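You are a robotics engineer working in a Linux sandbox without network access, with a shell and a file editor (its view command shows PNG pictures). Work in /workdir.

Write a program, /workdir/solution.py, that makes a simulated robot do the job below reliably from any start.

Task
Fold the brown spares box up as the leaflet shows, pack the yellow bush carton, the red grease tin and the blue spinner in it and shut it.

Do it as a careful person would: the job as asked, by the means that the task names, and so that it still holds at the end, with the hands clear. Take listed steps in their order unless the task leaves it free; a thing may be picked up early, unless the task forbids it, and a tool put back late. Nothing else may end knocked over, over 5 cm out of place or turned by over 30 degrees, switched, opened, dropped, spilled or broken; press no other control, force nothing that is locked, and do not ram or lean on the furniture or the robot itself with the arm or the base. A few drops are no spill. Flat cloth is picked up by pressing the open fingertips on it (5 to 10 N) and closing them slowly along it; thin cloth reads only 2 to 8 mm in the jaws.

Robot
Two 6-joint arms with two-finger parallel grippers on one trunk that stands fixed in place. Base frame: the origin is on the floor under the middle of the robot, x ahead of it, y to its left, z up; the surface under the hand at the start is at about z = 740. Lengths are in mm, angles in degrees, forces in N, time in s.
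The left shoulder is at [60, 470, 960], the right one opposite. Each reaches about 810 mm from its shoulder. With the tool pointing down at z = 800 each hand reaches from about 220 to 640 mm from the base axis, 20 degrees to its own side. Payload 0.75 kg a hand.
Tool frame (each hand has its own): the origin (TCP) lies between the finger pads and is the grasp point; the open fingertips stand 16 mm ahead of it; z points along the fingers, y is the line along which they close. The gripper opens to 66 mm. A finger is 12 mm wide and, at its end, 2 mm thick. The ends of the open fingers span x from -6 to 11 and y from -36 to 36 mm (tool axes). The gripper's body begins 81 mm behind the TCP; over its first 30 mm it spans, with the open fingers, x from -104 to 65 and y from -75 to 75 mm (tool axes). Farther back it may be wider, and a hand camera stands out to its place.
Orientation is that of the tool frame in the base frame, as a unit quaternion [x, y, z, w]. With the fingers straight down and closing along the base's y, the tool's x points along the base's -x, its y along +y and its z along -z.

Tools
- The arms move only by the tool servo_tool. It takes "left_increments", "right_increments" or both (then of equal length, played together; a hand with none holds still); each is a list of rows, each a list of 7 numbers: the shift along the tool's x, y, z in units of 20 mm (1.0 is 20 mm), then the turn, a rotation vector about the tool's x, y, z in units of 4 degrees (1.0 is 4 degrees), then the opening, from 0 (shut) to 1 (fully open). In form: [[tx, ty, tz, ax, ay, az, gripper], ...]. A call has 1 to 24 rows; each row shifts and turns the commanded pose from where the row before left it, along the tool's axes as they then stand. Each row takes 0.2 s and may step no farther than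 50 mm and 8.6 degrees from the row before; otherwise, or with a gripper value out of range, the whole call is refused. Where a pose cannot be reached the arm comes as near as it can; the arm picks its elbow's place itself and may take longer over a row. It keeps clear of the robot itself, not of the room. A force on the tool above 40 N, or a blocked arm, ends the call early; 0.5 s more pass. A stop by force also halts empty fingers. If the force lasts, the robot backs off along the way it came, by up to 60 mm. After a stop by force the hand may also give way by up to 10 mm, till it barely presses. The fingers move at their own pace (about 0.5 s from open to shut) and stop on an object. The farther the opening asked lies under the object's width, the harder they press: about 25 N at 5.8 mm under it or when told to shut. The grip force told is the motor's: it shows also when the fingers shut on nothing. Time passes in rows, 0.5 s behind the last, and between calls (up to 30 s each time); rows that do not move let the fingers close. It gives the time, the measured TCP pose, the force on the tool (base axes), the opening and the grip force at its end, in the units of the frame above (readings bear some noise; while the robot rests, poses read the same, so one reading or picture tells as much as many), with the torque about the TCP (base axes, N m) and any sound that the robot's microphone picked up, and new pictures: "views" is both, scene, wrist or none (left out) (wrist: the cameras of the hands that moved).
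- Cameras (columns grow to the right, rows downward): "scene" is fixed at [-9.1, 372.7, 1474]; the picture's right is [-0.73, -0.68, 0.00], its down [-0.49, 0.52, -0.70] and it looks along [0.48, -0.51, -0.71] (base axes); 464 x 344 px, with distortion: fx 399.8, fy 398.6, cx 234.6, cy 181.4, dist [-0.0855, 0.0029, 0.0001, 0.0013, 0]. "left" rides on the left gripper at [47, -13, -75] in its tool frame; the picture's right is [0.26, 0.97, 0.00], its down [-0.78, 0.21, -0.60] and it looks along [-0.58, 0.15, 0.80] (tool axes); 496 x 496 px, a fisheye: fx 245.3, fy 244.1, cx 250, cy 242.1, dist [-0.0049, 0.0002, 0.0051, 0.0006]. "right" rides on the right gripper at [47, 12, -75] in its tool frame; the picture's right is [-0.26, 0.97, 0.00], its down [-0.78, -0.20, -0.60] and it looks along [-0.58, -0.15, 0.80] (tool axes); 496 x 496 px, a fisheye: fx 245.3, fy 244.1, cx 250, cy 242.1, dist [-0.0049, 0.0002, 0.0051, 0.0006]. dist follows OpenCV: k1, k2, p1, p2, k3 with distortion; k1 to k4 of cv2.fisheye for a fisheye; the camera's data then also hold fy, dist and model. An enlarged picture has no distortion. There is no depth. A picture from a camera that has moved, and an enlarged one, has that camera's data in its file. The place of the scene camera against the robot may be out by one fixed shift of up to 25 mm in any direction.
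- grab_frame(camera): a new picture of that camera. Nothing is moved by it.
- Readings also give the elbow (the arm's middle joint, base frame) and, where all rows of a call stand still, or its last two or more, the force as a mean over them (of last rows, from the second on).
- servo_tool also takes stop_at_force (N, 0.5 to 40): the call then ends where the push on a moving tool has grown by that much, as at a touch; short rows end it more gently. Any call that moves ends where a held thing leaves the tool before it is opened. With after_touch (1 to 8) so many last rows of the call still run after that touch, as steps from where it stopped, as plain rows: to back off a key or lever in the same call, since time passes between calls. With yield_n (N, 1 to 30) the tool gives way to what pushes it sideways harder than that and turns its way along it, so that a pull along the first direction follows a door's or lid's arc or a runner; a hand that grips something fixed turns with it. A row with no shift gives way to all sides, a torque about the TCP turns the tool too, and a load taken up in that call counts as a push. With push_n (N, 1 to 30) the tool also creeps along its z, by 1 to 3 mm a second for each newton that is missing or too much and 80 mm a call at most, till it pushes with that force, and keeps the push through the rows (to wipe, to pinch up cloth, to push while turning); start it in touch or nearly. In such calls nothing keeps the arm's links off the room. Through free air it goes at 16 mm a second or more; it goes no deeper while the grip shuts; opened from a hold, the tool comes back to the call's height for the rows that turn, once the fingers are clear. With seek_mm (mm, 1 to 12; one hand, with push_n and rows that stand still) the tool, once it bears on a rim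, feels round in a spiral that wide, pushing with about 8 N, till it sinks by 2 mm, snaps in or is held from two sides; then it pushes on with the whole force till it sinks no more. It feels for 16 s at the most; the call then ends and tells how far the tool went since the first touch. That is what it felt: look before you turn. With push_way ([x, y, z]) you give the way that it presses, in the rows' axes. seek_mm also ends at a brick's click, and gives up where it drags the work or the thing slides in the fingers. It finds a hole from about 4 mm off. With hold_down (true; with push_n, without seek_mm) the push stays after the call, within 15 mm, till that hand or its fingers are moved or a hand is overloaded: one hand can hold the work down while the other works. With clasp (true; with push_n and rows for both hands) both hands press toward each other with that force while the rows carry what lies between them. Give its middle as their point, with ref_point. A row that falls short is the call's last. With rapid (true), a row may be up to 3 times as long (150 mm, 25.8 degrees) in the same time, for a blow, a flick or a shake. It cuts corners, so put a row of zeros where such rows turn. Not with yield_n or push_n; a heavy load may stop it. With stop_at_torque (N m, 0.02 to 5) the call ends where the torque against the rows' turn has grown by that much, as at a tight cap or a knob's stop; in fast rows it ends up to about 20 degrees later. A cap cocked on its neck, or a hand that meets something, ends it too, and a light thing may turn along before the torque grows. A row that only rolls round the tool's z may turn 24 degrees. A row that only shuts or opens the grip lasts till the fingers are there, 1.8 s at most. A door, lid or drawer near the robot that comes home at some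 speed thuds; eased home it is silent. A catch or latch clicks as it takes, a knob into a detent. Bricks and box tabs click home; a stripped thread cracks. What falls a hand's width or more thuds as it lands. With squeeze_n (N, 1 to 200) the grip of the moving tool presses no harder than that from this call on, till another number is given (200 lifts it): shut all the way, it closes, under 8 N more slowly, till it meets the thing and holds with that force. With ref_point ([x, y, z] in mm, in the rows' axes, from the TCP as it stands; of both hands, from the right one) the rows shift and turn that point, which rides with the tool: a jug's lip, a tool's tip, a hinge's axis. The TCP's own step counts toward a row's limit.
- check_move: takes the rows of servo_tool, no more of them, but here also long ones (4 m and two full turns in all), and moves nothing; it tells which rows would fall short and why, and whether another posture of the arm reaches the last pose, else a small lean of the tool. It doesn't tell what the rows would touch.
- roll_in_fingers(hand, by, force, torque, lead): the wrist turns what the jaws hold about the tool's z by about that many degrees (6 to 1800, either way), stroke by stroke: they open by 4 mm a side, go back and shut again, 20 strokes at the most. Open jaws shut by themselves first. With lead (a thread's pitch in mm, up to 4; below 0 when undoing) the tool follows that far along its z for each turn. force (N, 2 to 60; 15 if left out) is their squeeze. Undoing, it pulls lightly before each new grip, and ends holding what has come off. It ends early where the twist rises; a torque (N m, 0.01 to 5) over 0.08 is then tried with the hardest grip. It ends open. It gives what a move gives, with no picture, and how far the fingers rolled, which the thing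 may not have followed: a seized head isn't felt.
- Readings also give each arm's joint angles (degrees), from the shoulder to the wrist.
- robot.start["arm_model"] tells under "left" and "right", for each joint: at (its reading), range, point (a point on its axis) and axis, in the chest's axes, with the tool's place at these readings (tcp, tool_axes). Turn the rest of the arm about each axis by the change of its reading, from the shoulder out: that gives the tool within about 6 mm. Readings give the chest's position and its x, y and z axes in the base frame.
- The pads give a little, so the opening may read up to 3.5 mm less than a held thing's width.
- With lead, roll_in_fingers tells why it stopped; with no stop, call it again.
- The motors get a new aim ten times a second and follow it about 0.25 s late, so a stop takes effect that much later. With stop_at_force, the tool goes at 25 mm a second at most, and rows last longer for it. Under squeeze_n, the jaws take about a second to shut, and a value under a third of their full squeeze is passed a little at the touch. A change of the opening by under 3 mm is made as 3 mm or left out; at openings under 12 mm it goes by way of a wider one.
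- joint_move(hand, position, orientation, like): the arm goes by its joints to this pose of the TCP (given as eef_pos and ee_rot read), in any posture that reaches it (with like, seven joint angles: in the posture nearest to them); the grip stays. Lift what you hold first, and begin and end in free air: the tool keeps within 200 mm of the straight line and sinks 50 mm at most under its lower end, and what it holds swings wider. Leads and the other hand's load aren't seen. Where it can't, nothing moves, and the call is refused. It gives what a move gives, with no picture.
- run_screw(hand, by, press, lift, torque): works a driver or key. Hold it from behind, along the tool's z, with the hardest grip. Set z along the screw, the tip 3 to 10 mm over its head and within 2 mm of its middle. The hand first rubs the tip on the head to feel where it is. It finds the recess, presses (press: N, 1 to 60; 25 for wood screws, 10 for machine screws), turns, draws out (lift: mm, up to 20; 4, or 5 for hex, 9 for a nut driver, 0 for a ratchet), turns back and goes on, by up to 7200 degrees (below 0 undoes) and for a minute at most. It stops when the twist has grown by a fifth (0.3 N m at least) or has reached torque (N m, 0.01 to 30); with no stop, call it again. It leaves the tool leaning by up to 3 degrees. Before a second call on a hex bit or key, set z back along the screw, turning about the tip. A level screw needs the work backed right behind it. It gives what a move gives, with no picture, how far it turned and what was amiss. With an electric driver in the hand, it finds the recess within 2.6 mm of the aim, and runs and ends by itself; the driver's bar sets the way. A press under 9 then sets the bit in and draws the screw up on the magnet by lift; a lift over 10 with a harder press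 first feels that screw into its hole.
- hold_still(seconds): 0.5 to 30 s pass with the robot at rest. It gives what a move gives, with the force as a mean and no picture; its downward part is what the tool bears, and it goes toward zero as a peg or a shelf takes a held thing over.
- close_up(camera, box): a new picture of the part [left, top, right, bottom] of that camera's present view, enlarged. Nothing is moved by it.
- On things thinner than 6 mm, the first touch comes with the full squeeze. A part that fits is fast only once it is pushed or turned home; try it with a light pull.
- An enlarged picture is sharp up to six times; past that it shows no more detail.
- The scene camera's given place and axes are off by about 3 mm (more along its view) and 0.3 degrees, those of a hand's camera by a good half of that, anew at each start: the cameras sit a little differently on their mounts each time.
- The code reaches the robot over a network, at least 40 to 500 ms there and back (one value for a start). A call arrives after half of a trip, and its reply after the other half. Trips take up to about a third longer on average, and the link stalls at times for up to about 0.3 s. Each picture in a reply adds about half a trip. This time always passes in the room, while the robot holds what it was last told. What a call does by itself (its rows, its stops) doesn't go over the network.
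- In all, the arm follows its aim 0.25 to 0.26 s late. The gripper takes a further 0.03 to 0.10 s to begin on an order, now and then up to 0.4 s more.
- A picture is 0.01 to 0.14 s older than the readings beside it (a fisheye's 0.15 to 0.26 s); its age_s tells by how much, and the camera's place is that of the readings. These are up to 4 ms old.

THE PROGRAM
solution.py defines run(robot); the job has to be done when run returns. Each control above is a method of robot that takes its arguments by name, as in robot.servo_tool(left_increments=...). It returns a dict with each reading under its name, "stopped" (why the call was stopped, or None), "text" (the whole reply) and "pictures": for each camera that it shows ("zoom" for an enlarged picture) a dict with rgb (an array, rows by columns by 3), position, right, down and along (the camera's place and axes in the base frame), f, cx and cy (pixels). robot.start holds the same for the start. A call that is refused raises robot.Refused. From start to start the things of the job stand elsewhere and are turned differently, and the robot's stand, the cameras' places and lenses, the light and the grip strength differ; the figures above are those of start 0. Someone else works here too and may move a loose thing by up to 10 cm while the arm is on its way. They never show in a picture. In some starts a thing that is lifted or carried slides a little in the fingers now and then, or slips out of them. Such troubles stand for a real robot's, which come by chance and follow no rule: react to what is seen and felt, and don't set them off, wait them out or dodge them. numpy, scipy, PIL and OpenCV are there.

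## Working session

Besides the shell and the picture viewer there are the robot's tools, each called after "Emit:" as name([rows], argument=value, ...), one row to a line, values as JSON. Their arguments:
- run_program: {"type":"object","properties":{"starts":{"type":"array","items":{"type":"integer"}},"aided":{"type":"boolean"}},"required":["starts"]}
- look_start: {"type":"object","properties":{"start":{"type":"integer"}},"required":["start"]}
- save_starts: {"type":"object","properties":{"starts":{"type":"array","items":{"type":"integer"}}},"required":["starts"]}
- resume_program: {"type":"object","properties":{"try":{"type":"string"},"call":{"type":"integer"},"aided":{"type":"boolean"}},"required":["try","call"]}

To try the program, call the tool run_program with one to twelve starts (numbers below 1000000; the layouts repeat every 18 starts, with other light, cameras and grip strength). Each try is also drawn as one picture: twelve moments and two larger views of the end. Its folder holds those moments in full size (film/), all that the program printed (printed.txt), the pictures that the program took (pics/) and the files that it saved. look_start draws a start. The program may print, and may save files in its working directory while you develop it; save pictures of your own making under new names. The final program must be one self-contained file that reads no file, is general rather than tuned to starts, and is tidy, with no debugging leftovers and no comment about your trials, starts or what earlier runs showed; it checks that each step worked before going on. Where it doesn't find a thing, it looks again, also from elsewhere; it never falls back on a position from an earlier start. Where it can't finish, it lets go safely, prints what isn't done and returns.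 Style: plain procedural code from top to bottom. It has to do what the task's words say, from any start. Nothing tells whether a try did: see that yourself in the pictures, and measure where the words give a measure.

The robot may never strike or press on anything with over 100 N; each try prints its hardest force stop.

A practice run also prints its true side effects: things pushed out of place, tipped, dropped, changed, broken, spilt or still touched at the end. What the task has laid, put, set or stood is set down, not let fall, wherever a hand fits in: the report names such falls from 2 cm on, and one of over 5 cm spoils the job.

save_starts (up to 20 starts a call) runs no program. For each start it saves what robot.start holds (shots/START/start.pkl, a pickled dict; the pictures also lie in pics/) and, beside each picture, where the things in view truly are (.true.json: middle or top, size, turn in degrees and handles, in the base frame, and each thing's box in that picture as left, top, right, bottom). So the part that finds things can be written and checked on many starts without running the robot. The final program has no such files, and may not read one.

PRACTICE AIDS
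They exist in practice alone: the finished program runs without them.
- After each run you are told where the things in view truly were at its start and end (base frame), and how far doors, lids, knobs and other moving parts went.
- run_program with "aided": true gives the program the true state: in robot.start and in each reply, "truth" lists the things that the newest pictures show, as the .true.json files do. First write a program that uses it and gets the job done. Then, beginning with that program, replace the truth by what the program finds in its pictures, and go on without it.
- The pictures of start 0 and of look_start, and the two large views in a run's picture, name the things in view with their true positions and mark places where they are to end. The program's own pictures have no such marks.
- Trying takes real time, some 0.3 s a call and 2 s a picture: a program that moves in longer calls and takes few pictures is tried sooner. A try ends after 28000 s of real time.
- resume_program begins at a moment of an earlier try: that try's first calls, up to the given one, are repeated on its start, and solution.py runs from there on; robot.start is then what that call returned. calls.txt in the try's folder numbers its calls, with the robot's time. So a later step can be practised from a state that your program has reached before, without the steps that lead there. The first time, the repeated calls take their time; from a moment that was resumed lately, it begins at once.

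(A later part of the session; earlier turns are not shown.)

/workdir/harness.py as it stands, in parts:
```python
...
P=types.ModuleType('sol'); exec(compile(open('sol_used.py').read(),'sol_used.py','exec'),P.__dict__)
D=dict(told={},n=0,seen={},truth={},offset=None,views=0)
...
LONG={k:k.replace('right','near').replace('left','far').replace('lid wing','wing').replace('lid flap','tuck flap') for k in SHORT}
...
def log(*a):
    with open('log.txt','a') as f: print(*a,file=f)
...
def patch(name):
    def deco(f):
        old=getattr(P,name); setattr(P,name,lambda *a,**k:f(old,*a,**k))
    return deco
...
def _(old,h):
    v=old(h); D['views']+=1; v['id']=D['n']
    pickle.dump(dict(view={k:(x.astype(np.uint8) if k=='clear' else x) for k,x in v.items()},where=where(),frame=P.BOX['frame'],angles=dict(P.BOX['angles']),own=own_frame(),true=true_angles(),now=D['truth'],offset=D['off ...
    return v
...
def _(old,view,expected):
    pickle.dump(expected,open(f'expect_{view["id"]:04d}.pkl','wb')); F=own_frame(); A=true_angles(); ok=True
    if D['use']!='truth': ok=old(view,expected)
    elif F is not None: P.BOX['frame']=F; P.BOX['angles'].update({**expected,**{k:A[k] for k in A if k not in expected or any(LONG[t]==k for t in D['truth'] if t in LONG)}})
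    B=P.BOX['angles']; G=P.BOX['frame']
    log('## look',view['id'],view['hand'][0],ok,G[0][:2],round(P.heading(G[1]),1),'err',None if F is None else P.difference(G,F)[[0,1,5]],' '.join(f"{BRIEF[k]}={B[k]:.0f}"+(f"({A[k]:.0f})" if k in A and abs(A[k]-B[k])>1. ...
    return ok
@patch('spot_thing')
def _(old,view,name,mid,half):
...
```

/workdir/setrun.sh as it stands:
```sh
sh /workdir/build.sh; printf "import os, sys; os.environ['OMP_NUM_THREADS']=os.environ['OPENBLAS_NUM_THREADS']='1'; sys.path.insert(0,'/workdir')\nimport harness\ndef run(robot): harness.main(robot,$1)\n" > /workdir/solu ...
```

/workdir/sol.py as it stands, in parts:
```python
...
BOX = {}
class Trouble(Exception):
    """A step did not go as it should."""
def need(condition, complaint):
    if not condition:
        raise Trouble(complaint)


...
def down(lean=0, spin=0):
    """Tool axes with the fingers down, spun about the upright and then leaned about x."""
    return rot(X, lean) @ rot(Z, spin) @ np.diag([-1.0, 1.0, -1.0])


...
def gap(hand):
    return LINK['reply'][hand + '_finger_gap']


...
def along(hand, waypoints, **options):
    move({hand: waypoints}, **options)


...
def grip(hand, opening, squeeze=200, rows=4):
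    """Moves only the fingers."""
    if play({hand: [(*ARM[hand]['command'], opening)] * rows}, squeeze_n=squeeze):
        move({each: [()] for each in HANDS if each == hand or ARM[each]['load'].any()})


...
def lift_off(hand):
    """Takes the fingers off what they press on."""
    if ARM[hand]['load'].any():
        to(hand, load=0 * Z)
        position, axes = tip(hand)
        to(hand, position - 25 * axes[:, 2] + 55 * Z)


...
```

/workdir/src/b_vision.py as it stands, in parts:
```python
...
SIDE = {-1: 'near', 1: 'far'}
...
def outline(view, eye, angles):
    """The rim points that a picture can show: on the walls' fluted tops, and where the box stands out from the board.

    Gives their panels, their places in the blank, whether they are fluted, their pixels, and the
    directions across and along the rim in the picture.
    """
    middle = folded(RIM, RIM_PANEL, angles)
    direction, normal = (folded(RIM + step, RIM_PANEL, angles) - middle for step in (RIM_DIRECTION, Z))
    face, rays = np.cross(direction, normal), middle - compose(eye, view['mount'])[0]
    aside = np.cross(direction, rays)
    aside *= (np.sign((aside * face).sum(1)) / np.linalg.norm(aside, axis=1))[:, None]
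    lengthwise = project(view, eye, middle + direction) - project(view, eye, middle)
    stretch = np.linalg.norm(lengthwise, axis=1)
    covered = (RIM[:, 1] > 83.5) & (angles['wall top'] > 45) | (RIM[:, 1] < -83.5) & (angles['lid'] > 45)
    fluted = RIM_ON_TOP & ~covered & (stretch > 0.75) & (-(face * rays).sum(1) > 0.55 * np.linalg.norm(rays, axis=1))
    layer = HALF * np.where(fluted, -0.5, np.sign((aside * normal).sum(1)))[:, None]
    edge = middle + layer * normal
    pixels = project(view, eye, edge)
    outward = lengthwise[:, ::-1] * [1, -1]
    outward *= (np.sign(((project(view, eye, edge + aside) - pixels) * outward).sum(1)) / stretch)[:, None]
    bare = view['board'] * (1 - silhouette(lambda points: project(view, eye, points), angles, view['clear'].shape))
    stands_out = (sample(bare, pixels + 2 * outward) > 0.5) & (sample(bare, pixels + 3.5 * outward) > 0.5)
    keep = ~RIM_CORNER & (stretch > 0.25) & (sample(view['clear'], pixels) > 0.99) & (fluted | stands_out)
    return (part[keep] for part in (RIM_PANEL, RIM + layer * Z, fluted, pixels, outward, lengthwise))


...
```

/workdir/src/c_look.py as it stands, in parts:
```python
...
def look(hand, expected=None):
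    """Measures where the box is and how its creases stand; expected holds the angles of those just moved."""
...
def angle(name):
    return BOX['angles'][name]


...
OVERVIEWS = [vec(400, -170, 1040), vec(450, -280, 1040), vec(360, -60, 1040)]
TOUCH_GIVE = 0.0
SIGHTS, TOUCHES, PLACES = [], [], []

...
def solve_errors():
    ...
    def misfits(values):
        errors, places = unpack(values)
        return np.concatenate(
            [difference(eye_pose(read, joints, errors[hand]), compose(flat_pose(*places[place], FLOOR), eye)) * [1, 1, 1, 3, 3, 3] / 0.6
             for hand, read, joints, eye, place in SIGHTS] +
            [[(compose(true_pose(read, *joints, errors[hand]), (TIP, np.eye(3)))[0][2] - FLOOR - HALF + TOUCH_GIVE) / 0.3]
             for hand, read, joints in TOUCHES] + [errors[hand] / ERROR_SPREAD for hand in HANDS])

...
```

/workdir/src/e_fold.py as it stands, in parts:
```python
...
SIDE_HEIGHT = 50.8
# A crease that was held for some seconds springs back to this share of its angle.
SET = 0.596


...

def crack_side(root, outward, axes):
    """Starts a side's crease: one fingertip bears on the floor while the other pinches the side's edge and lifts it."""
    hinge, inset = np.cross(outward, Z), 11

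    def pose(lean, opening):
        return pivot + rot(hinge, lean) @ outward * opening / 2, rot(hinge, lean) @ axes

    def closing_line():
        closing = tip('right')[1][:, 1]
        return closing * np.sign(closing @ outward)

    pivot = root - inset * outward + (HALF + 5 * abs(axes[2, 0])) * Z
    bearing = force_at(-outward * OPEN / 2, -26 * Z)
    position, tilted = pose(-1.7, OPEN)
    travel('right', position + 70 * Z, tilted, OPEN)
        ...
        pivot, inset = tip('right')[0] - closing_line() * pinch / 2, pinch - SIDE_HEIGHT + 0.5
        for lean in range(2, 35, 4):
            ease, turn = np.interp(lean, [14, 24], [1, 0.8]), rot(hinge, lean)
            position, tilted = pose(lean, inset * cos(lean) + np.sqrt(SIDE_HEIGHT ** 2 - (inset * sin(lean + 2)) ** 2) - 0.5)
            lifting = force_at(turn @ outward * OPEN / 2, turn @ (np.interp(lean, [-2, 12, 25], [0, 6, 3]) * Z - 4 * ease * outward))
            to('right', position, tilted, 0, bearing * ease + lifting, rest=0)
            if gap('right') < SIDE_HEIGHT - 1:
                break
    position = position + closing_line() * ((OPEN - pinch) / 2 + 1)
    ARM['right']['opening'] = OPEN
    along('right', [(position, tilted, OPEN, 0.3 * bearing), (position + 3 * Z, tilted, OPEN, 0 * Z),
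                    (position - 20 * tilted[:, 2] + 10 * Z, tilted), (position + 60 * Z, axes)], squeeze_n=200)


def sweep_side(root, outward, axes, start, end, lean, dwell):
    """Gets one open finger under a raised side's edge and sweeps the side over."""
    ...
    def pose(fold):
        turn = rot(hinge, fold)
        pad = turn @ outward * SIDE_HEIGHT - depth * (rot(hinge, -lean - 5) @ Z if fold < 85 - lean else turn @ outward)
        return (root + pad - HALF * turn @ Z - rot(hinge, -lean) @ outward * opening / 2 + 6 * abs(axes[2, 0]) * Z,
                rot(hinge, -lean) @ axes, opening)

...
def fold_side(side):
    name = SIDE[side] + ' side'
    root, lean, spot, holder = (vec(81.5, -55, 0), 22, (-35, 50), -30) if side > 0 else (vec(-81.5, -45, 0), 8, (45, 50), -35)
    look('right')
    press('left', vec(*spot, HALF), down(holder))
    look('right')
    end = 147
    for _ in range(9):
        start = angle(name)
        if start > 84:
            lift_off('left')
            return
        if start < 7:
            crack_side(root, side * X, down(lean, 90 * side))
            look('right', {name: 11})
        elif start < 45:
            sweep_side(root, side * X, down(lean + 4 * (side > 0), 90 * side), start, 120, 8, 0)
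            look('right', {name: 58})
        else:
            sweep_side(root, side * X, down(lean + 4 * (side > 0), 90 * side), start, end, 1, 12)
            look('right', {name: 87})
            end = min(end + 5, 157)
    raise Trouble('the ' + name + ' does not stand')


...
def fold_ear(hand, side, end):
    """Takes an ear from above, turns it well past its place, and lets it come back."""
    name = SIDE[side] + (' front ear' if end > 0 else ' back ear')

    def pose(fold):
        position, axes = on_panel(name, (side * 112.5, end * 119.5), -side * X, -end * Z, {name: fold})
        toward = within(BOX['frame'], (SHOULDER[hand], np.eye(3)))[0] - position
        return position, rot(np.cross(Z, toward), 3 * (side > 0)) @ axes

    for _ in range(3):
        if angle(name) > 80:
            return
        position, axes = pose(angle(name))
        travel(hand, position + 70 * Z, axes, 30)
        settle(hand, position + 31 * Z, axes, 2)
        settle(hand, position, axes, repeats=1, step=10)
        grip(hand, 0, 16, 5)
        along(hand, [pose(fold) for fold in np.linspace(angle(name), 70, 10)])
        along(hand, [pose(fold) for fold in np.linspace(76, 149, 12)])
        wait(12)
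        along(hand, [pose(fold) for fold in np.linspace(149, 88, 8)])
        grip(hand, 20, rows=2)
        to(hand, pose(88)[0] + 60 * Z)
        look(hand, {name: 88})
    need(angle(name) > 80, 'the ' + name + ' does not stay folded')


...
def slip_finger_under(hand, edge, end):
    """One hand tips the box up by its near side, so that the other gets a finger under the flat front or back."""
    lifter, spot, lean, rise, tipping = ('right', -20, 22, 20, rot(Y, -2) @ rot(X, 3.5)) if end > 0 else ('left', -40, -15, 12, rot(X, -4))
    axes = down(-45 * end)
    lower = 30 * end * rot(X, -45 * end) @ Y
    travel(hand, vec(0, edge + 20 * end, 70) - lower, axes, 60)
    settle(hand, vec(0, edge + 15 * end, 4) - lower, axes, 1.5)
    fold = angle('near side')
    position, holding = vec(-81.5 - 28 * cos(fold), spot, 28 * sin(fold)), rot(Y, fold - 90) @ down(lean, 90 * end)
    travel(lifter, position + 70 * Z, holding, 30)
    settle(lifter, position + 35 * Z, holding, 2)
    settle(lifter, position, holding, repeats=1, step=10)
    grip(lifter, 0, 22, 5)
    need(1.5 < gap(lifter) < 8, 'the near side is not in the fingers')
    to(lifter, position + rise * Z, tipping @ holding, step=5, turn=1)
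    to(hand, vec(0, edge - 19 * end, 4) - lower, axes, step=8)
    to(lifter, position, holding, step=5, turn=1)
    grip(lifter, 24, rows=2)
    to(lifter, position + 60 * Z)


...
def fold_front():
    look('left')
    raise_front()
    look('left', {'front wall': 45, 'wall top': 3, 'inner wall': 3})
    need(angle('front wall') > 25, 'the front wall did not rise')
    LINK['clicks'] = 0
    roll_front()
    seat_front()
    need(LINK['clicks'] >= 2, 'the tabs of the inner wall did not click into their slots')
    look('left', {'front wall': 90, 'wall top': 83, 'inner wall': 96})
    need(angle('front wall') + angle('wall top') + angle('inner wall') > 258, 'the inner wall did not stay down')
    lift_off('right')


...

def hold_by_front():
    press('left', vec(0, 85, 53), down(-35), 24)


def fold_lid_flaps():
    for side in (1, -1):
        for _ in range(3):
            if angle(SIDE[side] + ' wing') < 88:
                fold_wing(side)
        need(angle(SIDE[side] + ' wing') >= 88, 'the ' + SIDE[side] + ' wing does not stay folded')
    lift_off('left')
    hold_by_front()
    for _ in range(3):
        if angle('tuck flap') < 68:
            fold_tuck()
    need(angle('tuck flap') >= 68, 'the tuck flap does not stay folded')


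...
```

View /workdir/v.png

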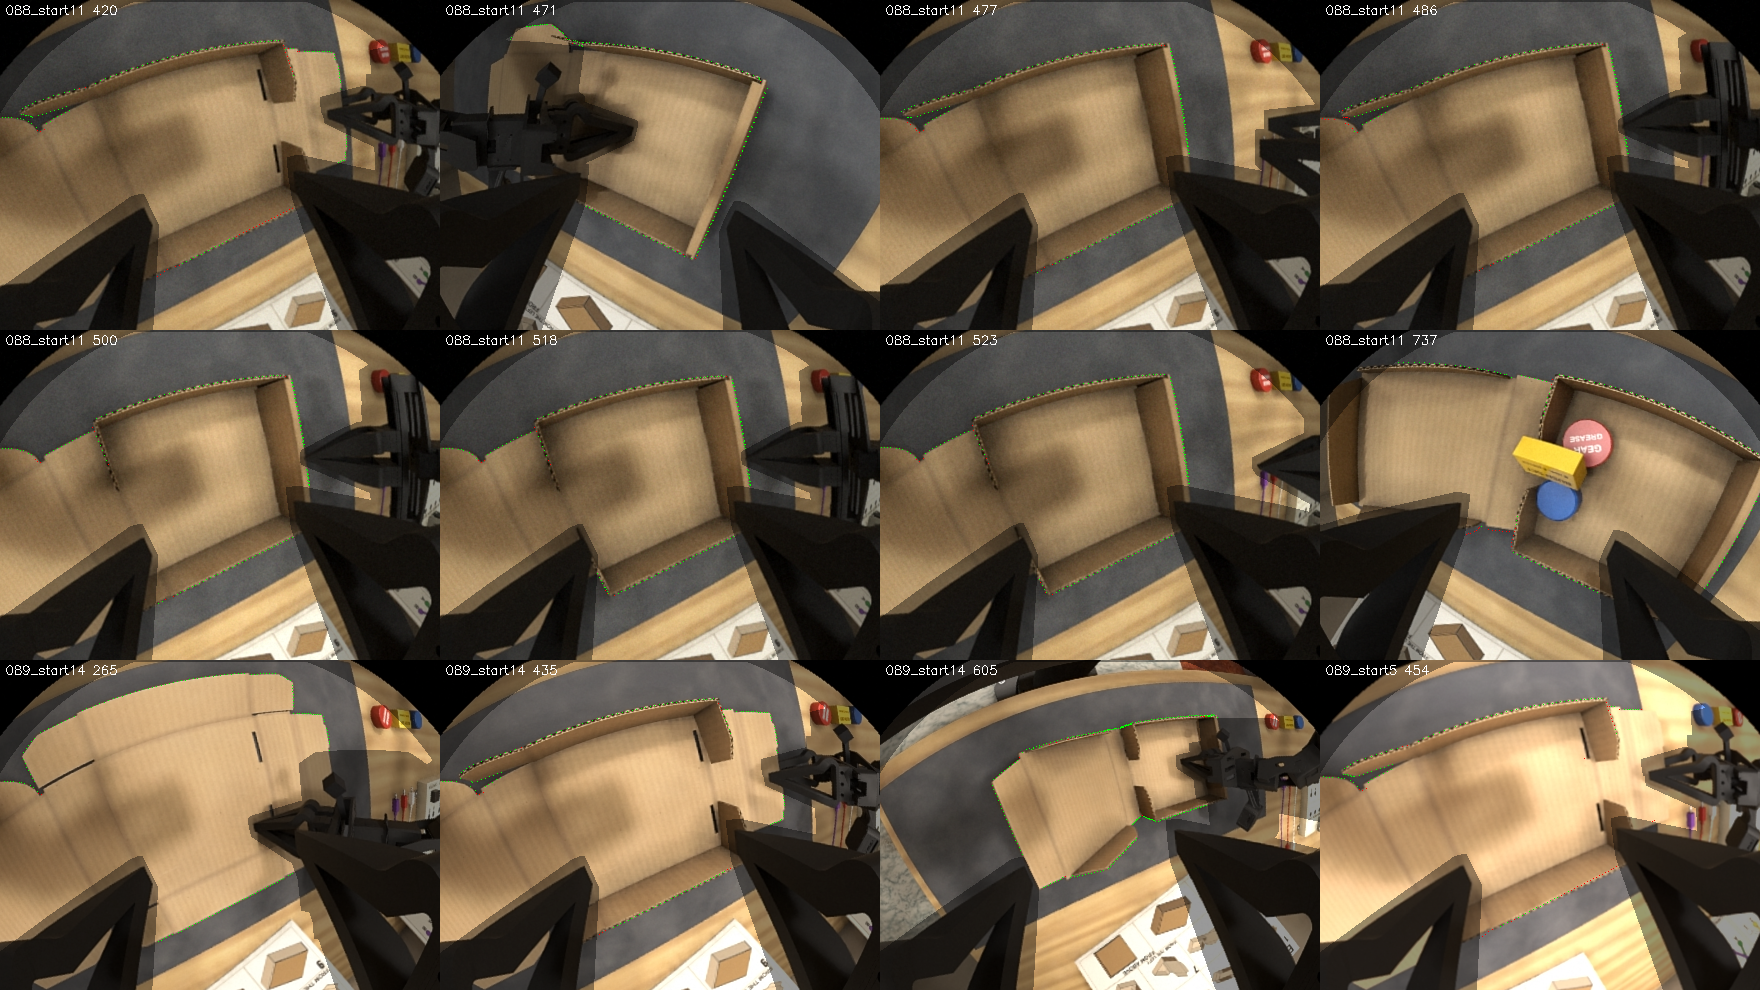

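```bash
cd /workdir; python3 - <<'E'
import glob,re
out=[]
for f in sorted(glob.glob('runs/08[4-9]_*/log.txt')):
    g=[]; 
    for l in open(f):
        m=re.match(r'\d+ \S*crack_side r .* g ([\d.]+)',l)
        if m: g.append(float(m[1]))
        if l.startswith('## look') and g:
            a=re.search(r's([NF])=(-?\d+)',l); k=[x for x in g if 49.8<x<65]; out.append(f"{a[1] if a else '?'}{len(k)-1}:{a[2] if a else '?'}"); g=[]
print(sorted(out))
E
```

```text
['F7:12', 'F7:12', 'F8:15', 'F8:18', 'N4:2', 'N4:3', 'N5:6', 'N9:15', 'N9:17', 'N9:18', 'N9:19']
```

```bash
cd /workdir; python3 - <<'E'
s=open('src/b_vision.py').read()
s=s.replace("(stretch > 0.75) & (-(face * rays).sum(1) > 0.55 * np.linalg.norm(rays, axis=1))","(-(face * rays).sum(1) * stretch > 0.78 * np.linalg.norm(rays, axis=1))")
open('src/b_vision.py','w').write(s)
s=open('src/e_fold.py').read()
s=s.replace('''# A crease that was held for some seconds springs back to this share of its angle.
SET = 0.596
''','''FRONT_SEATED = {'front wall': 90, 'wall top': 82, 'inner wall': 97, 'near side': 89, 'far side': 89,
                'near front ear': 90, 'far front ear': 90}
''')
s=s.replace('''    """Starts a side's crease: one fingertip bears on the floor while the other pinches the side's edge and lifts it."""
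    hinge, inset = np.cross(outward, Z), 11
''','''    """Starts a side's crease: one fingertip bears on the floor while the other pinches the side's edge and lifts it.

    Gives the angle at which the side should come to rest, by how long the pinch held.
    """
    hinge, inset, held = np.cross(outward, Z), 11, 0
''')
s=s.replace('''                break
    position = position + closing_line()''','''                break
            held = lean
    position = position + closing_line()''')
s=s.replace('''(position + 60 * Z, axes)], squeeze_n=200)
''','''(position + 60 * Z, axes)], squeeze_n=200)
    return 0.8 * (held - 11)
''')
a=s.index("    end = 147\n"); b=s.index("    raise Trouble('the ' + name + ' does not stand')")
s=s[:a]+'''    axes, end = down(lean + 4 * (side > 0), 90 * side), 149
    for _ in range(10):
        start = angle(name)
        if start > 83 or start > 79 and end > 155:
            lift_off('left')
            return
        if start < 8:
            BOX['angles'][name] = max(start, crack_side(root, side * X, down(lean, 90 * side)))
            look('right')
        elif start < 45:
            sweep_side(root, side * X, axes, max(start - 4, 7), 120, 8, 0)
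            look('right', {name: 58})
            if angle(name) < 25:
                BOX['angles'][name] = 0
        else:
            sweep_side(root, side * X, axes, start - 6, end, 1, 12)
            look('right', {name: 86, SIDE[side] + ' front ear': 3 * side - 6, SIDE[side] + ' back ear': 3 * side - 6})
            end = min(end + 4, 157)
'''+s[b:]
s=s.replace('''        grip(hand, 0, 16, 5)
        along(hand, [pose(fold) for fold in np.linspace(angle(name), 70, 10)])
''','''        grip(hand, 0, 16, 5)
        need(holds_card(hand), 'the ' + name + ' is not in the fingers')
        along(hand, [pose(fold) for fold in np.linspace(angle(name), 70, 10)])
''')
s=s.replace("need(1.5 < gap(lifter) < 8,","need(holds_card(lifter),")
s=s.replace('''def crack_side(''','''def holds_card(hand):
    return 1 < gap(hand) < 8


def crack_side(''')
s=s.replace('''    look('left', {'front wall': 90, 'wall top': 83, 'inner wall': 96})
    need(angle('front wall') + angle('wall top') + angle('inner wall') > 258, 'the inner wall did not stay down')
''','''    BOX['angles'].update(FRONT_SEATED)
    look('left')
''')
s=s.replace("wing') < 88","wing') < 86").replace("wing') >= 88","wing') >= 86")
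s=s.replace('''    hold_by_front()
    look('right')
    back =''','''    hold_by_front()
    look('right', {'back wall': angle('back wall')})
    back =''')
open('src/e_fold.py','w').write(s)
s=open('src/c_look.py').read()
s=s.replace("TOUCH_GIVE = 0.0\n","").replace(" + TOUCH_GIVE","")
open('src/c_look.py','w').write(s)
s=open('harness.py').read()
s=s.replace("if k!='tones'","").replace("for k,x in v.items()}","for k,x in v.items() if k not in('tones','board')}")
s=s.replace("""    B=P.BOX['angles']; G=P.BOX['frame']
    log('## look',view['id'],view['hand'][0],ok,""","""    B=P.BOX['angles']; G=P.BOX['frame']; A={LONG[k]:t['now'] for k,t in D['truth'].items() if k in LONG}
    log('## look',view['id'],view['hand'][0],ok,*[round(100*q) for q in D.pop('q',[])],""")
s=s.replace("@patch('spot_thing')","""@patch('best_fit')
def _(old,*a): r=old(*a); D.setdefault('q',[]).append(r[0]); return r
@patch('spot_thing')""")
open('harness.py','w').write(s)
E
grep -h "fold_ear>grip\|fold_wing>grip\|fold_tuck>grip" runs/089_start{5,14,0}/log.txt | sed -E 's/^[0-9]+ (\S*) .* g ([0-9.]+).*/\1 \2/' | sed 's/.*fold_\(...\).*grip/\1/' | tr '\n' ';' | cut -c1-900
sh setrun.sh "use='vision',strict=True"; python3 fake.py 5 2>&1 | tail -3; grep -E "EXC|TROUBLE" /tmp/f/000_start0/log.txt | head
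```

```text
While folding the sides: the near side does not stand.
## EXC SystemError('strict') ['run:1660', 'attempt:1650']
```

```bash
cd /workdir; grep -hE "^[0-9]+ \S*(fold_ear|fold_wing|fold_tuck) " runs/089_start{5,14}/log.txt | sed -E 's/^[0-9]+ (\S*) .* g ([0-9.]+).*/\1 \2/' | sed -E 's/.*fold_(.)\S*/\1/' | tr '\n' ';' | sed 's/ //g' | cut -c1-1100
```

```text
e2.1;e2.1;e2.1;e2.1;e20.0;e20.0;e2.1;e2.1;e2.3;e2.1;e20.3;e20.3;e2.1;e2.1;e2.1;e2.1;e20.0;e20.0;e2.1;e2.1;e2.1;e2.1;e20.0;e20.0;w43.9;w9.6;w2.1;w2.1;w8.6;w2.1;w2.1;w1.8;w2.1;w1.8;w29.9;w29.9;w43.9;w9.6;w2.1;w2.6;w4.7;w2.1;w1.8;w2.1;w2.3;w1.8;w29.9;w29.9;t43.9;t2.1;t2.1;t2.1;t2.1;t30.2;t30.2;e2.1;e2.1;e2.8;e2.1;e20.3;e20.3;e2.4;e2.1;e2.4;e2.4;e20.3;e20.3;e2.1;e2.1;e2.1;e2.1;e19.9;e19.9;e2.1;e2.4;e2.4;e2.4;e20.3;e20.3;w44.1;w10.5;w2.1;w2.1;w8.8;w1.8;w1.8;w1.8;w1.8;w1.8;w29.7;w29.7;w43.8;w10.5;w2.1;w2.1;w8.8;w1.8;w1.8;w1.8;w1.8;w1.8;w29.7;w29.7;t43.8;t2.1;t2.1;t2.1;t2.1;t30.1;t30.1;
```

Emit:
run_program(starts=[0,1,2,10,15,12], aided=true)

```text
start 0: the program ran to its end; ended at 518 s after 327 calls; force stops 0; side effects: none; picture: runs/090_start0/film.png
truly, at the start (base frame, mm): brown spares box middle [482.0, -146.0, 749.0], turned 170.0 degrees; yellow bush carton middle [297.0, 60.0, 758.0], turned -88.0 degrees; brown spares box inside top [481.0, -148.0, 751.0], turned 170.0 degrees; red grease tin middle [481.0, 205.0, 755.0], turned -33.0 degrees; blue spinner middle [314.0, 159.0, 758.0], turned -101.0 degrees; brown spares box right side middle [376.0, -127.0, 749.0], turned to -0.0 degrees (shut 90.0, open 0.0); purple plug middle [543.0, 291.0, 746.0], turned 90.0 degrees; brown spares box right front ear middle [396.0, -17.0, 749.0], turned to -0.0 degrees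 (shut 90.0, open 0.0); red plug middle [543.0, 333.0, 746.0], turned 90.0 degrees; white plug middle [543.0, 375.0, 746.0], turned 90.0 degrees; brown spares box right back ear middle [356.0, -237.0, 749.0], turned to 0.0 degrees (shut 90.0, open 0.0); black work board middle [454.0, -198.0, 744.0], turned -89.0 degrees; brown spares box front wall middle [502.0, -36.0, 749.0], turned to -0.0 degrees (shut 90.0, open 0.0); brown spares box wall top middle [507.0, -8.0, 749.0], turned to 0.0 degrees (shut 90.0, open 0.0); brown spares box back wall middle [462.0, -257.0, 749.0], turned to -0.0 degrees (shut 90.0, open 0.0); brown spares box inner wall middle [512.0, 20.0, 749.0], turned to 0.0 degrees (shut 90.0, open 0.0)
truly, at the end (base frame, mm): brown spares box middle [394.0, -51.0, 750.0], turned 179.0 degrees; yellow bush carton middle [321.0, 503.0, 750.0], turned 90.0 degrees; brown spares box inside top [394.0, -53.0, 751.0], turned 179.0 degrees; red grease tin middle [320.0, 352.0, 750.0], turned -36.0 degrees; blue spinner middle [320.0, 427.0, 750.0], turned -101.0 degrees; brown spares box right lid wing middle [293.0, -272.0, 750.0], turned to -0.8 degrees (shut 90.0, open 0.0); brown spares box right back ear middle [285.0, -161.0, 750.0], turned to 0.0 degrees (shut 90.0, open 0.0); brown spares box lid middle [390.0, -270.0, 750.0], turned to -0.2 degrees (shut 90.0, open 0.0); brown spares box lid flap middle [388.0, -373.0, 750.0], turned to 0.1 degrees (shut 90.0, open 0.0); brown spares box back wall middle [392.0, -163.0, 750.0], turned to 0.1 degrees (shut 90.0, open 0.0); black work board middle [455.0, -198.0, 744.0], turned -89.0 degrees; brown spares box left lid wing middle [487.0, -275.0, 750.0], turned to -0.1 degrees (shut 90.0,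 open 0.0); brown spares box right side middle [287.0, -49.0, 750.0], turned to 0.0 degrees (shut 90.0, open 0.0); brown spares box left back ear middle [499.0, -165.0, 750.0], turned to 0.1 degrees (shut 90.0, open 0.0); brown spares box inner wall middle [397.0, 119.0, 750.0], turned to 0.0 degrees (shut 90.0, open 0.0); red plug middle [543.0, 333.0, 746.0], turned 90.0 degrees
truly, parts that move: brown spares box right side turns from 90 (shut) to 0 (open) degrees: -0 at the start, -0 to -0 on the way, 0 at the end; brown spares box right front ear turns from 90 (shut) to 0 (open) degrees: -0 at the start, -0 to 0.6 on the way, 0.6 at the end; brown spares box right back ear turns from 90 (shut) to 0 (open) degrees: 0 at the start, 0 to 0 on the way, 0 at the end; brown spares box front wall turns from 90 (shut) to 0 (open) degrees: -0 at the start, -0 to 0.3 on the way, 0.1 at the end; brown spares box wall top turns from 90 (shut) to 0 (open) degrees: 0 at the start, 0 to 0 on the way, 0 at the end; brown spares box back wall turns from 90 (shut) to 0 (open) degrees: -0 at the start, -0 to 0.3 on the way, 0.1 at the end; brown spares box inner wall turns from 90 (shut) to 0 (open) degrees: 0 at the start, 0 to 0 on the way, 0 at the end; brown spares box left side turns from 90 (shut) to 0 (open) degrees: -0 at the start, -0 to 0.1 on the way, 0.1 at the end
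While bringing the blank within reach: the blank did not come to its place.

start 1: the program ran to its end; ended at 622 s after 343 calls; force stops 0; side effects: none; picture: runs/090_start1/film.png
truly, at the start (base frame, mm): brown spares box middle [444.0, -206.0, 749.0], turned 180.0 degrees; yellow bush carton middle [610.0, 48.0, 758.0], turned -142.0 degrees; brown spares box inside top [444.0, -208.0, 751.0], turned 180.0 degrees; red grease tin middle [434.0, 106.0, 758.0], turned -144.0 degrees; blue spinner middle [320.0, 90.0, 758.0], turned -81.0 degrees; brown spares box right front ear middle [338.0, -93.0, 749.0], turned to -0.0 degrees (shut 90.0, open 0.0); brown spares box right side middle [337.0, -206.0, 749.0], turned to -0.0 degrees (shut 90.0, open 0.0); brown spares box front wall middle [445.0, -94.0, 749.0], turned to -0.0 degrees (shut 90.0, open 0.0); brown spares box inner wall middle [445.0, -37.0, 749.0], turned to 0.0 degrees (shut 90.0, open 0.0); brown spares box wall top middle [445.0, -65.0, 749.0], turned to -0.0 degrees (shut 90.0, open 0.0); brown spares box right back ear middle [337.0, -317.0, 749.0], turned to 0.0 degrees (shut 90.0, open 0.0); black work board middle [444.0, -253.0, 744.0], turned -90.0 degrees; brown spares box back wall middle [444.0, -318.0, 749.0], turned to -0.0 degrees (shut 90.0, open 0.0); brown spares box left front ear middle [552.0, -94.0, 749.0], turned to -0.0 degrees (shut 90.0, open 0.0); purple plug middle [543.0, 241.0, 746.0], turned 90.0 degrees; brown spares box left side middle [552.0, -207.0, 749.0], turned to -0.0 degrees (shut 90.0, open 0.0)
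truly, at the end (base frame, mm): brown spares box middle [385.0, -98.0, 750.0], turned 179.0 degrees; yellow bush carton middle [323.0, 510.0, 750.0], turned -1.0 degrees; brown spares box inside top [385.0, -99.0, 751.0], turned 179.0 degrees; red grease tin middle [323.0, 347.0, 750.0], turned -145.0 degrees; blue spinner middle [319.0, 428.0, 750.0], turned -80.0 degrees; brown spares box right back ear middle [277.0, -208.0, 750.0], turned to -0.0 degrees (shut 90.0, open 0.0); brown spares box right lid wing middle [286.0, -319.0, 750.0], turned to -0.0 degrees (shut 90.0, open 0.0); brown spares box right side middle [278.0, -96.0, 750.0], turned to -0.8 degrees (shut 90.0, open 0.0); brown spares box back wall middle [384.0, -210.0, 750.0], turned to -0.1 degrees (shut 90.0, open 0.0); brown spares box lid middle [382.0, -317.0, 750.0], turned to 0.1 degrees (shut 90.0, open 0.0); black work board middle [444.0, -253.0, 744.0], turned -90.0 degrees; brown spares box right front ear middle [280.0, 16.0, 750.0], turned to 0.2 degrees (shut 90.0, open 0.0); brown spares box lid flap middle [381.0, -419.0, 750.0], turned to 0.0 degrees (shut 90.0, open 0.0); brown spares box left back ear middle [491.0, -211.0, 750.0], turned to 0.2 degrees (shut 90.0, open 0.0); brown spares box left lid wing middle [479.0, -321.0, 750.0], turned to 0.1 degrees (shut 90.0, open 0.0); brown spares box front wall middle [387.0, 15.0, 750.0], turned to 0.0 degrees (shut 90.0, open 0.0)
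truly, parts that move: brown spares box right front ear turns from 90 (shut) to 0 (open) degrees: -0 at the start, -0 to 0.2 on the way, 0.2 at the end; brown spares box right side turns from 90 (shut) to 0 (open) degrees: -0 at the start, -2.3 to -0 on the way, -0.8 at the end; brown spares box front wall turns from 90 (shut) to 0 (open) degrees: -0 at the start, -0 to 0.1 on the way, 0 at the end; brown spares box inner wall turns from 90 (shut) to 0 (open) degrees: 0 at the start, 0 to 0 on the way, 0 at the end; brown spares box wall top turns from 90 (shut) to 0 (open) degrees: -0 at the start, -0 to -0 on the way, 0 at the end; brown spares box right back ear turns from 90 (shut) to 0 (open) degrees: 0 at the start, 0 to 0.1 on the way, -0 at the end; brown spares box back wall turns from 90 (shut) to 0 (open) degrees: -0 at the start, -0.4 to 0.2 on the way, -0.1 at the end; brown spares box left front ear turns from 90 (shut) to 0 (open) degrees: -0 at the start, -0 to 0.2 on the way, 0.2 at the end
While bringing the blank within reach: the blank did not come to its place.

start 2: the program ran to its end; ended at 252 s after 144 calls; force stops 0; side effects: none; picture: runs/090_start2/film.png
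truly, at the start (base frame, mm): brown spares box middle [493.0, -263.0, 749.0], turned -180.0 degrees; yellow bush carton middle [503.0, -4.0, 758.0], turned 1.0 degrees; brown spares box inside top [493.0, -265.0, 751.0], turned -180.0 degrees; red grease tin middle [467.0, 133.0, 758.0], turned 124.0 degrees; blue spinner middle [300.0, 7.0, 758.0], turned 158.0 degrees; brown spares box right front ear middle [385.0, -152.0, 749.0], turned to -0.0 degrees (shut 90.0, open 0.0); brown spares box right side middle [386.0, -264.0, 749.0], turned to -0.0 degrees (shut 90.0, open 0.0); black work board middle [449.0, -239.0, 744.0], turned -88.0 degrees; brown spares box front wall middle [492.0, -151.0, 749.0], turned to -0.0 degrees (shut 90.0, open 0.0); brown spares box wall top middle [492.0, -122.0, 749.0], turned to -0.0 degrees (shut 90.0, open 0.0); brown spares box inner wall middle [492.0, -94.0, 749.0], turned to -0.0 degrees (shut 90.0, open 0.0); brown spares box right back ear middle [387.0, -376.0, 749.0], turned to 0.0 degrees (shut 90.0, open 0.0); brown spares box back wall middle [494.0, -376.0, 749.0], turned to -0.0 degrees (shut 90.0, open 0.0); brown spares box left front ear middle [599.0, -150.0, 749.0], turned to -0.0 degrees (shut 90.0, open 0.0); brown spares box left side middle [600.0, -263.0, 749.0], turned to -0.0 degrees (shut 90.0, open 0.0); purple plug middle [543.0, 241.0, 746.0], turned 90.0 degrees
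truly, at the end (base frame, mm): brown spares box middle [493.0, -263.0, 750.0], turned -180.0 degrees; yellow bush carton middle [325.0, 514.0, 750.0], turned -90.0 degrees; brown spares box inside top [493.0, -265.0, 751.0], turned -180.0 degrees; red grease tin middle [324.0, 352.0, 750.0], turned 124.0 degrees; blue spinner middle [323.0, 427.0, 750.0], turned 158.0 degrees; brown spares box left back ear middle [601.0, -374.0, 750.0], turned to 0.0 degrees (shut 90.0, open 0.0); brown spares box left lid wing middle [592.0, -485.0, 749.0], turned to 0.0 degrees (shut 90.0, open 0.0); brown spares box left side middle [600.0, -263.0, 750.0], turned to 0.0 degrees (shut 90.0, open 0.0); brown spares box back wall middle [494.0, -376.0, 750.0], turned to -0.0 degrees (shut 90.0, open 0.0); brown spares box lid middle [495.0, -483.0, 749.0], turned to 0.0 degrees (shut 90.0, open 0.0); leaflet middle [791.0, -271.0, 873.0], turned -98.0 degrees; brown spares box lid flap middle [495.0, -585.0, 749.0], turned to 0.0 degrees (shut 90.0, open 0.0); black work board middle [449.0, -239.0, 744.0], turned -88.0 degrees; brown spares box left front ear middle [599.0, -150.0, 750.0], turned to 0.0 degrees (shut 90.0, open 0.0); brown spares box right back ear middle [387.0, -376.0, 750.0], turned to 0.0 degrees (shut 90.0, open 0.0); brown spares box right lid wing middle [398.0, -487.0, 750.0], turned to 0.0 degrees (shut 90.0, open 0.0)
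truly, parts that move: brown spares box right front ear turns from 90 (shut) to 0 (open) degrees: -0 at the start, -0 to -0 on the way, -0 at the end; brown spares box right side turns from 90 (shut) to 0 (open) degrees: -0 at the start, -0 to -0 on the way, 0 at the end; brown spares box front wall turns from 90 (shut) to 0 (open) degrees: -0 at the start, -0 to -0 on the way, 0 at the end; brown spares box wall top turns from 90 (shut) to 0 (open) degrees: -0 at the start, -0 to -0 on the way, -0 at the end; brown spares box inner wall turns from 90 (shut) to 0 (open) degrees: -0 at the start, -0 to -0 on the way, -0 at the end; brown spares box right back ear turns from 90 (shut) to 0 (open) degrees: 0 at the start, 0 to 0 on the way, 0 at the end; brown spares box back wall turns from 90 (shut) to 0 (open) degrees: -0 at the start, -0 to -0 on the way, -0 at the end; brown spares box left front ear turns from 90 (shut) to 0 (open) degrees: -0 at the start, -0 to -0 on the way, 0 at the end
While bringing the blank within reach: the fingers did not come down on the box.

start 10: the program ran to its end; ended at 498 s after 301 calls; force stops 0; side effects: none; picture: runs/090_start10/film.png
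truly, at the start (base frame, mm): brown spares box middle [352.0, -103.0, 749.0], turned 180.0 degrees; yellow bush carton middle [511.0, 118.0, 758.0], turned 90.0 degrees; brown spares box inside top [352.0, -105.0, 751.0], turned 180.0 degrees; red grease tin middle [347.0, 226.0, 758.0], turned 41.0 degrees; blue spinner middle [492.0, 247.0, 756.0], turned 11.0 degrees; brown spares box inner wall middle [352.0, 66.0, 749.0], turned to 0.0 degrees (shut 90.0, open 0.0); brown spares box right side middle [245.0, -103.0, 749.0], turned to -0.0 degrees (shut 90.0, open 0.0); purple plug middle [443.0, 341.0, 746.0], turned 90.0 degrees; brown spares box right front ear middle [245.0, 9.0, 749.0], turned to -0.0 degrees (shut 90.0, open 0.0); brown spares box wall top middle [352.0, 38.0, 749.0], turned to -0.0 degrees (shut 90.0, open 0.0); brown spares box front wall middle [352.0, 9.0, 749.0], turned to -0.0 degrees (shut 90.0, open 0.0); black work board middle [352.0, -150.0, 744.0], turned -90.0 degrees; red plug middle [443.0, 383.0, 746.0], turned 90.0 degrees; brown spares box right back ear middle [245.0, -215.0, 749.0], turned to 0.0 degrees (shut 90.0, open 0.0); brown spares box left front ear middle [459.0, 9.0, 749.0], turned to -0.0 degrees (shut 90.0, open 0.0); brown spares box back wall middle [352.0, -216.0, 749.0], turned to -0.0 degrees (shut 90.0, open 0.0)
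truly, at the end (base frame, mm): brown spares box middle [321.0, -90.0, 750.0], turned 174.0 degrees; yellow bush carton middle [326.0, 505.0, 750.0], turned 90.0 degrees; brown spares box inside top [320.0, -92.0, 751.0], turned 174.0 degrees; red grease tin middle [324.0, 428.0, 750.0], turned 40.0 degrees; blue spinner middle [325.0, 349.0, 750.0], turned 25.0 degrees; brown spares box left lid wing middle [395.0, -321.0, 750.0], turned to -0.0 degrees (shut 90.0, open 0.0); brown spares box left back ear middle [416.0, -212.0, 750.0], turned to 0.0 degrees (shut 90.0, open 0.0); brown spares box lid middle [299.0, -308.0, 750.0], turned to -0.0 degrees (shut 90.0, open 0.0); brown spares box lid flap middle [289.0, -410.0, 750.0], turned to 0.0 degrees (shut 90.0, open 0.0); brown spares box back wall middle [310.0, -202.0, 750.0], turned to 0.0 degrees (shut 90.0, open 0.0); black work board middle [352.0, -150.0, 744.0], turned -90.0 degrees; brown spares box right lid wing middle [202.0, -302.0, 750.0], turned to 0.0 degrees (shut 90.0, open 0.0); brown spares box left side middle [427.0, -101.0, 750.0], turned to -0.0 degrees (shut 90.0, open 0.0); brown spares box right back ear middle [203.0, -191.0, 750.0], turned to 0.0 degrees (shut 90.0, open 0.0); purple plug middle [443.0, 341.0, 746.0], turned 90.0 degrees; red plug middle [443.0, 383.0, 746.0], turned 90.0 degrees
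truly, parts that move: brown spares box inner wall turns from 90 (shut) to 0 (open) degrees: 0 at the start, 0 to 0 on the way, 0 at the end; brown spares box right side turns from 90 (shut) to 0 (open) degrees: -0 at the start, -0 to -0 on the way, 0 at the end; brown spares box right front ear turns from 90 (shut) to 0 (open) degrees: -0 at the start, -0 to -0 on the way, 0 at the end; brown spares box wall top turns from 90 (shut) to 0 (open) degrees: -0 at the start, -0 to -0 on the way, 0 at the end; brown spares box front wall turns from 90 (shut) to 0 (open) degrees: -0 at the start, -0 to -0 on the way, 0 at the end; brown spares box right back ear turns from 90 (shut) to 0 (open) degrees: 0 at the start, 0 to 0 on the way, 0 at the end; brown spares box left front ear turns from 90 (shut) to 0 (open) degrees: -0 at the start, -0 to -0 on the way, 0 at the end; brown spares box back wall turns from 90 (shut) to 0 (open) degrees: -0 at the start, -0 to -0 on the way, 0 at the end
While bringing the blank within reach: the blank did not come to its place.

start 15: the program ran to its end; ended at 609 s after 342 calls; force stops 0; side effects: none; picture: runs/090_start15/film.png
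truly, at the start (base frame, mm): brown spares box middle [470.0, -138.0, 749.0], turned -180.0 degrees; yellow bush carton middle [329.0, 201.0, 758.0], turned 33.0 degrees; brown spares box inside top [470.0, -139.0, 751.0], turned -180.0 degrees; red grease tin middle [562.0, 153.0, 758.0], turned -78.0 degrees; blue spinner middle [383.0, 93.0, 758.0], turned 30.0 degrees; brown spares box right side middle [363.0, -138.0, 749.0], turned to -0.0 degrees (shut 90.0, open 0.0); brown spares box right front ear middle [362.0, -26.0, 749.0], turned to -0.0 degrees (shut 90.0, open 0.0); brown spares box front wall middle [469.0, -25.0, 749.0], turned to -0.0 degrees (shut 90.0, open 0.0); brown spares box right back ear middle [363.0, -250.0, 749.0], turned to 0.0 degrees (shut 90.0, open 0.0); black work board middle [470.0, -184.0, 744.0], turned -90.0 degrees; brown spares box wall top middle [469.0, 4.0, 749.0], turned to -0.0 degrees (shut 90.0, open 0.0); brown spares box inner wall middle [469.0, 32.0, 749.0], turned to 0.0 degrees (shut 90.0, open 0.0); brown spares box back wall middle [470.0, -250.0, 749.0], turned to -0.0 degrees (shut 90.0, open 0.0); brown spares box left side middle [577.0, -137.0, 749.0], turned to -0.0 degrees (shut 90.0, open 0.0); brown spares box left front ear middle [576.0, -25.0, 749.0], turned to -0.0 degrees (shut 90.0, open 0.0); brown spares box right lid wing middle [374.0, -361.0, 749.0], turned to 0.0 degrees (shut 90.0, open 0.0)
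truly, at the end (base frame, mm): brown spares box middle [395.0, -44.0, 750.0], turned 179.0 degrees; yellow bush carton middle [325.0, 344.0, 750.0], turned -90.0 degrees; brown spares box inside top [395.0, -45.0, 751.0], turned 179.0 degrees; red grease tin middle [326.0, 425.0, 750.0], turned 102.0 degrees; blue spinner middle [329.0, 503.0, 750.0], turned -151.0 degrees; brown spares box right lid wing middle [295.0, -265.0, 749.0], turned to -1.1 degrees (shut 90.0, open 0.0); brown spares box right back ear middle [286.0, -154.0, 750.0], turned to 0.0 degrees (shut 90.0, open 0.0); brown spares box lid middle [392.0, -263.0, 750.0], turned to -0.3 degrees (shut 90.0, open 0.0); brown spares box lid flap middle [391.0, -365.0, 750.0], turned to 0.0 degrees (shut 90.0, open 0.0); brown spares box back wall middle [393.0, -156.0, 750.0], turned to 0.2 degrees (shut 90.0, open 0.0); brown spares box left lid wing middle [489.0, -267.0, 750.0], turned to -0.1 degrees (shut 90.0, open 0.0); black work board middle [470.0, -184.0, 744.0], turned -90.0 degrees; brown spares box right side middle [288.0, -42.0, 750.0], turned to 0.0 degrees (shut 90.0, open 0.0); brown spares box left back ear middle [500.0, -157.0, 750.0], turned to 0.0 degrees (shut 90.0, open 0.0); brown spares box inner wall middle [397.0, 126.0, 750.0], turned to -0.0 degrees (shut 90.0, open 0.0); red plug middle [543.0, 333.0, 746.0], turned 90.0 degrees
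truly, parts that move: brown spares box right side turns from 90 (shut) to 0 (open) degrees: -0 at the start, -0 to -0 on the way, 0 at the end; brown spares box right front ear turns from 90 (shut) to 0 (open) degrees: -0 at the start, -0 to 0.3 on the way, 0.3 at the end; brown spares box front wall turns from 90 (shut) to 0 (open) degrees: -0 at the start, -0 to 0.1 on the way, 0 at the end; brown spares box right back ear turns from 90 (shut) to 0 (open) degrees: 0 at the start, 0 to 0 on the way, 0 at the end; brown spares box wall top turns from 90 (shut) to 0 (open) degrees: -0 at the start, -0 to -0 on the way, -0 at the end; brown spares box inner wall turns from 90 (shut) to 0 (open) degrees: 0 at the start, 0 to 0 on the way, -0 at the end; brown spares box back wall turns from 90 (shut) to 0 (open) degrees: -0 at the start, -0 to 0.3 on the way, 0.2 at the end; brown spares box left side turns from 90 (shut) to 0 (open) degrees: -0 at the start, -0 to -0 on the way, 0 at the end
While bringing the blank within reach: the blank did not come to its place.

start 12: the program ran to its end; ended at 124 s after 66 calls; force stops 0; side effects: none; picture: runs/090_start12/film.png
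truly, at the start (base frame, mm): brown spares box middle [365.0, -147.0, 749.0], turned 179.0 degrees; yellow bush carton middle [513.0, 110.0, 758.0], turned 100.0 degrees; brown spares box inside top [365.0, -149.0, 751.0], turned 179.0 degrees; red grease tin middle [408.0, 173.0, 758.0], turned -112.0 degrees; blue spinner middle [311.0, 127.0, 758.0], turned -105.0 degrees; brown spares box right side middle [257.0, -146.0, 749.0], turned to -0.0 degrees (shut 90.0, open 0.0); brown spares box front wall middle [366.0, -35.0, 749.0], turned to -0.0 degrees (shut 90.0, open 0.0); black work board middle [364.0, -194.0, 744.0], turned -91.0 degrees; brown spares box right front ear middle [259.0, -33.0, 749.0], turned to -0.0 degrees (shut 90.0, open 0.0); brown spares box wall top middle [366.0, -6.0, 749.0], turned to -0.0 degrees (shut 90.0, open 0.0); brown spares box inner wall middle [366.0, 23.0, 749.0], turned to 0.0 degrees (shut 90.0, open 0.0); brown spares box back wall middle [364.0, -259.0, 749.0], turned to -0.0 degrees (shut 90.0, open 0.0); brown spares box left side middle [472.0, -148.0, 749.0], turned to -0.0 degrees (shut 90.0, open 0.0); brown spares box right back ear middle [257.0, -258.0, 749.0], turned to 0.0 degrees (shut 90.0, open 0.0); brown spares box left front ear middle [473.0, -35.0, 749.0], turned to -0.0 degrees (shut 90.0, open 0.0); brown spares box left back ear middle [471.0, -260.0, 749.0], turned to 0.0 degrees (shut 90.0, open 0.0)
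truly, at the end (base frame, mm): brown spares box middle [365.0, -147.0, 749.0], turned 179.0 degrees; yellow bush carton middle [513.0, 110.0, 758.0], turned 100.0 degrees; brown spares box inside top [365.0, -149.0, 751.0], turned 179.0 degrees; red grease tin middle [407.0, 174.0, 758.0], turned -112.0 degrees; blue spinner middle [311.0, 127.0, 758.0], turned -105.0 degrees; purple plug middle [443.0, 291.0, 746.0], turned 90.0 degrees; brown spares box inner wall middle [366.0, 23.0, 749.0], turned to -0.0 degrees (shut 90.0, open 0.0); red plug middle [443.0, 333.0, 746.0], turned 90.0 degrees; brown spares box wall top middle [366.0, -6.0, 749.0], turned to -0.0 degrees (shut 90.0, open 0.0); purple lead middle [562.0, 290.0, 743.0]; brown spares box front wall middle [366.0, -35.0, 749.0], turned to 0.0 degrees (shut 90.0, open 0.0); brown spares box left front ear middle [473.0, -35.0, 750.0], turned to -0.0 degrees (shut 90.0, open 0.0); red lead middle [562.0, 333.0, 743.0]; brown spares box right front ear middle [259.0, -33.0, 750.0], turned to -0.0 degrees (shut 90.0, open 0.0); white lead middle [562.0, 375.0, 743.0]; purple plug middle [681.0, 291.0, 746.0], turned 90.0 degrees
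truly, parts that move: brown spares box right side turns from 90 (shut) to 0 (open) degrees: -0 at the start, -0 to -0 on the way, 0 at the end; brown spares box front wall turns from 90 (shut) to 0 (open) degrees: -0 at the start, -0 to -0 on the way, 0 at the end; brown spares box right front ear turns from 90 (shut) to 0 (open) degrees: -0 at the start, -0 to -0 on the way, -0 at the end; brown spares box wall top turns from 90 (shut) to 0 (open) degrees: -0 at the start, -0 to -0 on the way, -0 at the end; brown spares box inner wall turns from 90 (shut) to 0 (open) degrees: 0 at the start, 0 to 0 on the way, -0 at the end; brown spares box back wall turns from 90 (shut) to 0 (open) degrees: -0 at the start, -0 to -0 on the way, 0 at the end; brown spares box left side turns from 90 (shut) to 0 (open) degrees: -0 at the start, -0 to -0 on the way, 0 at the end; brown spares box right back ear turns from 90 (shut) to 0 (open) degrees: 0 at the start, 0 to 0 on the way, 0 at the end
While clearing the board: a thing slipped out of the fingers.
```

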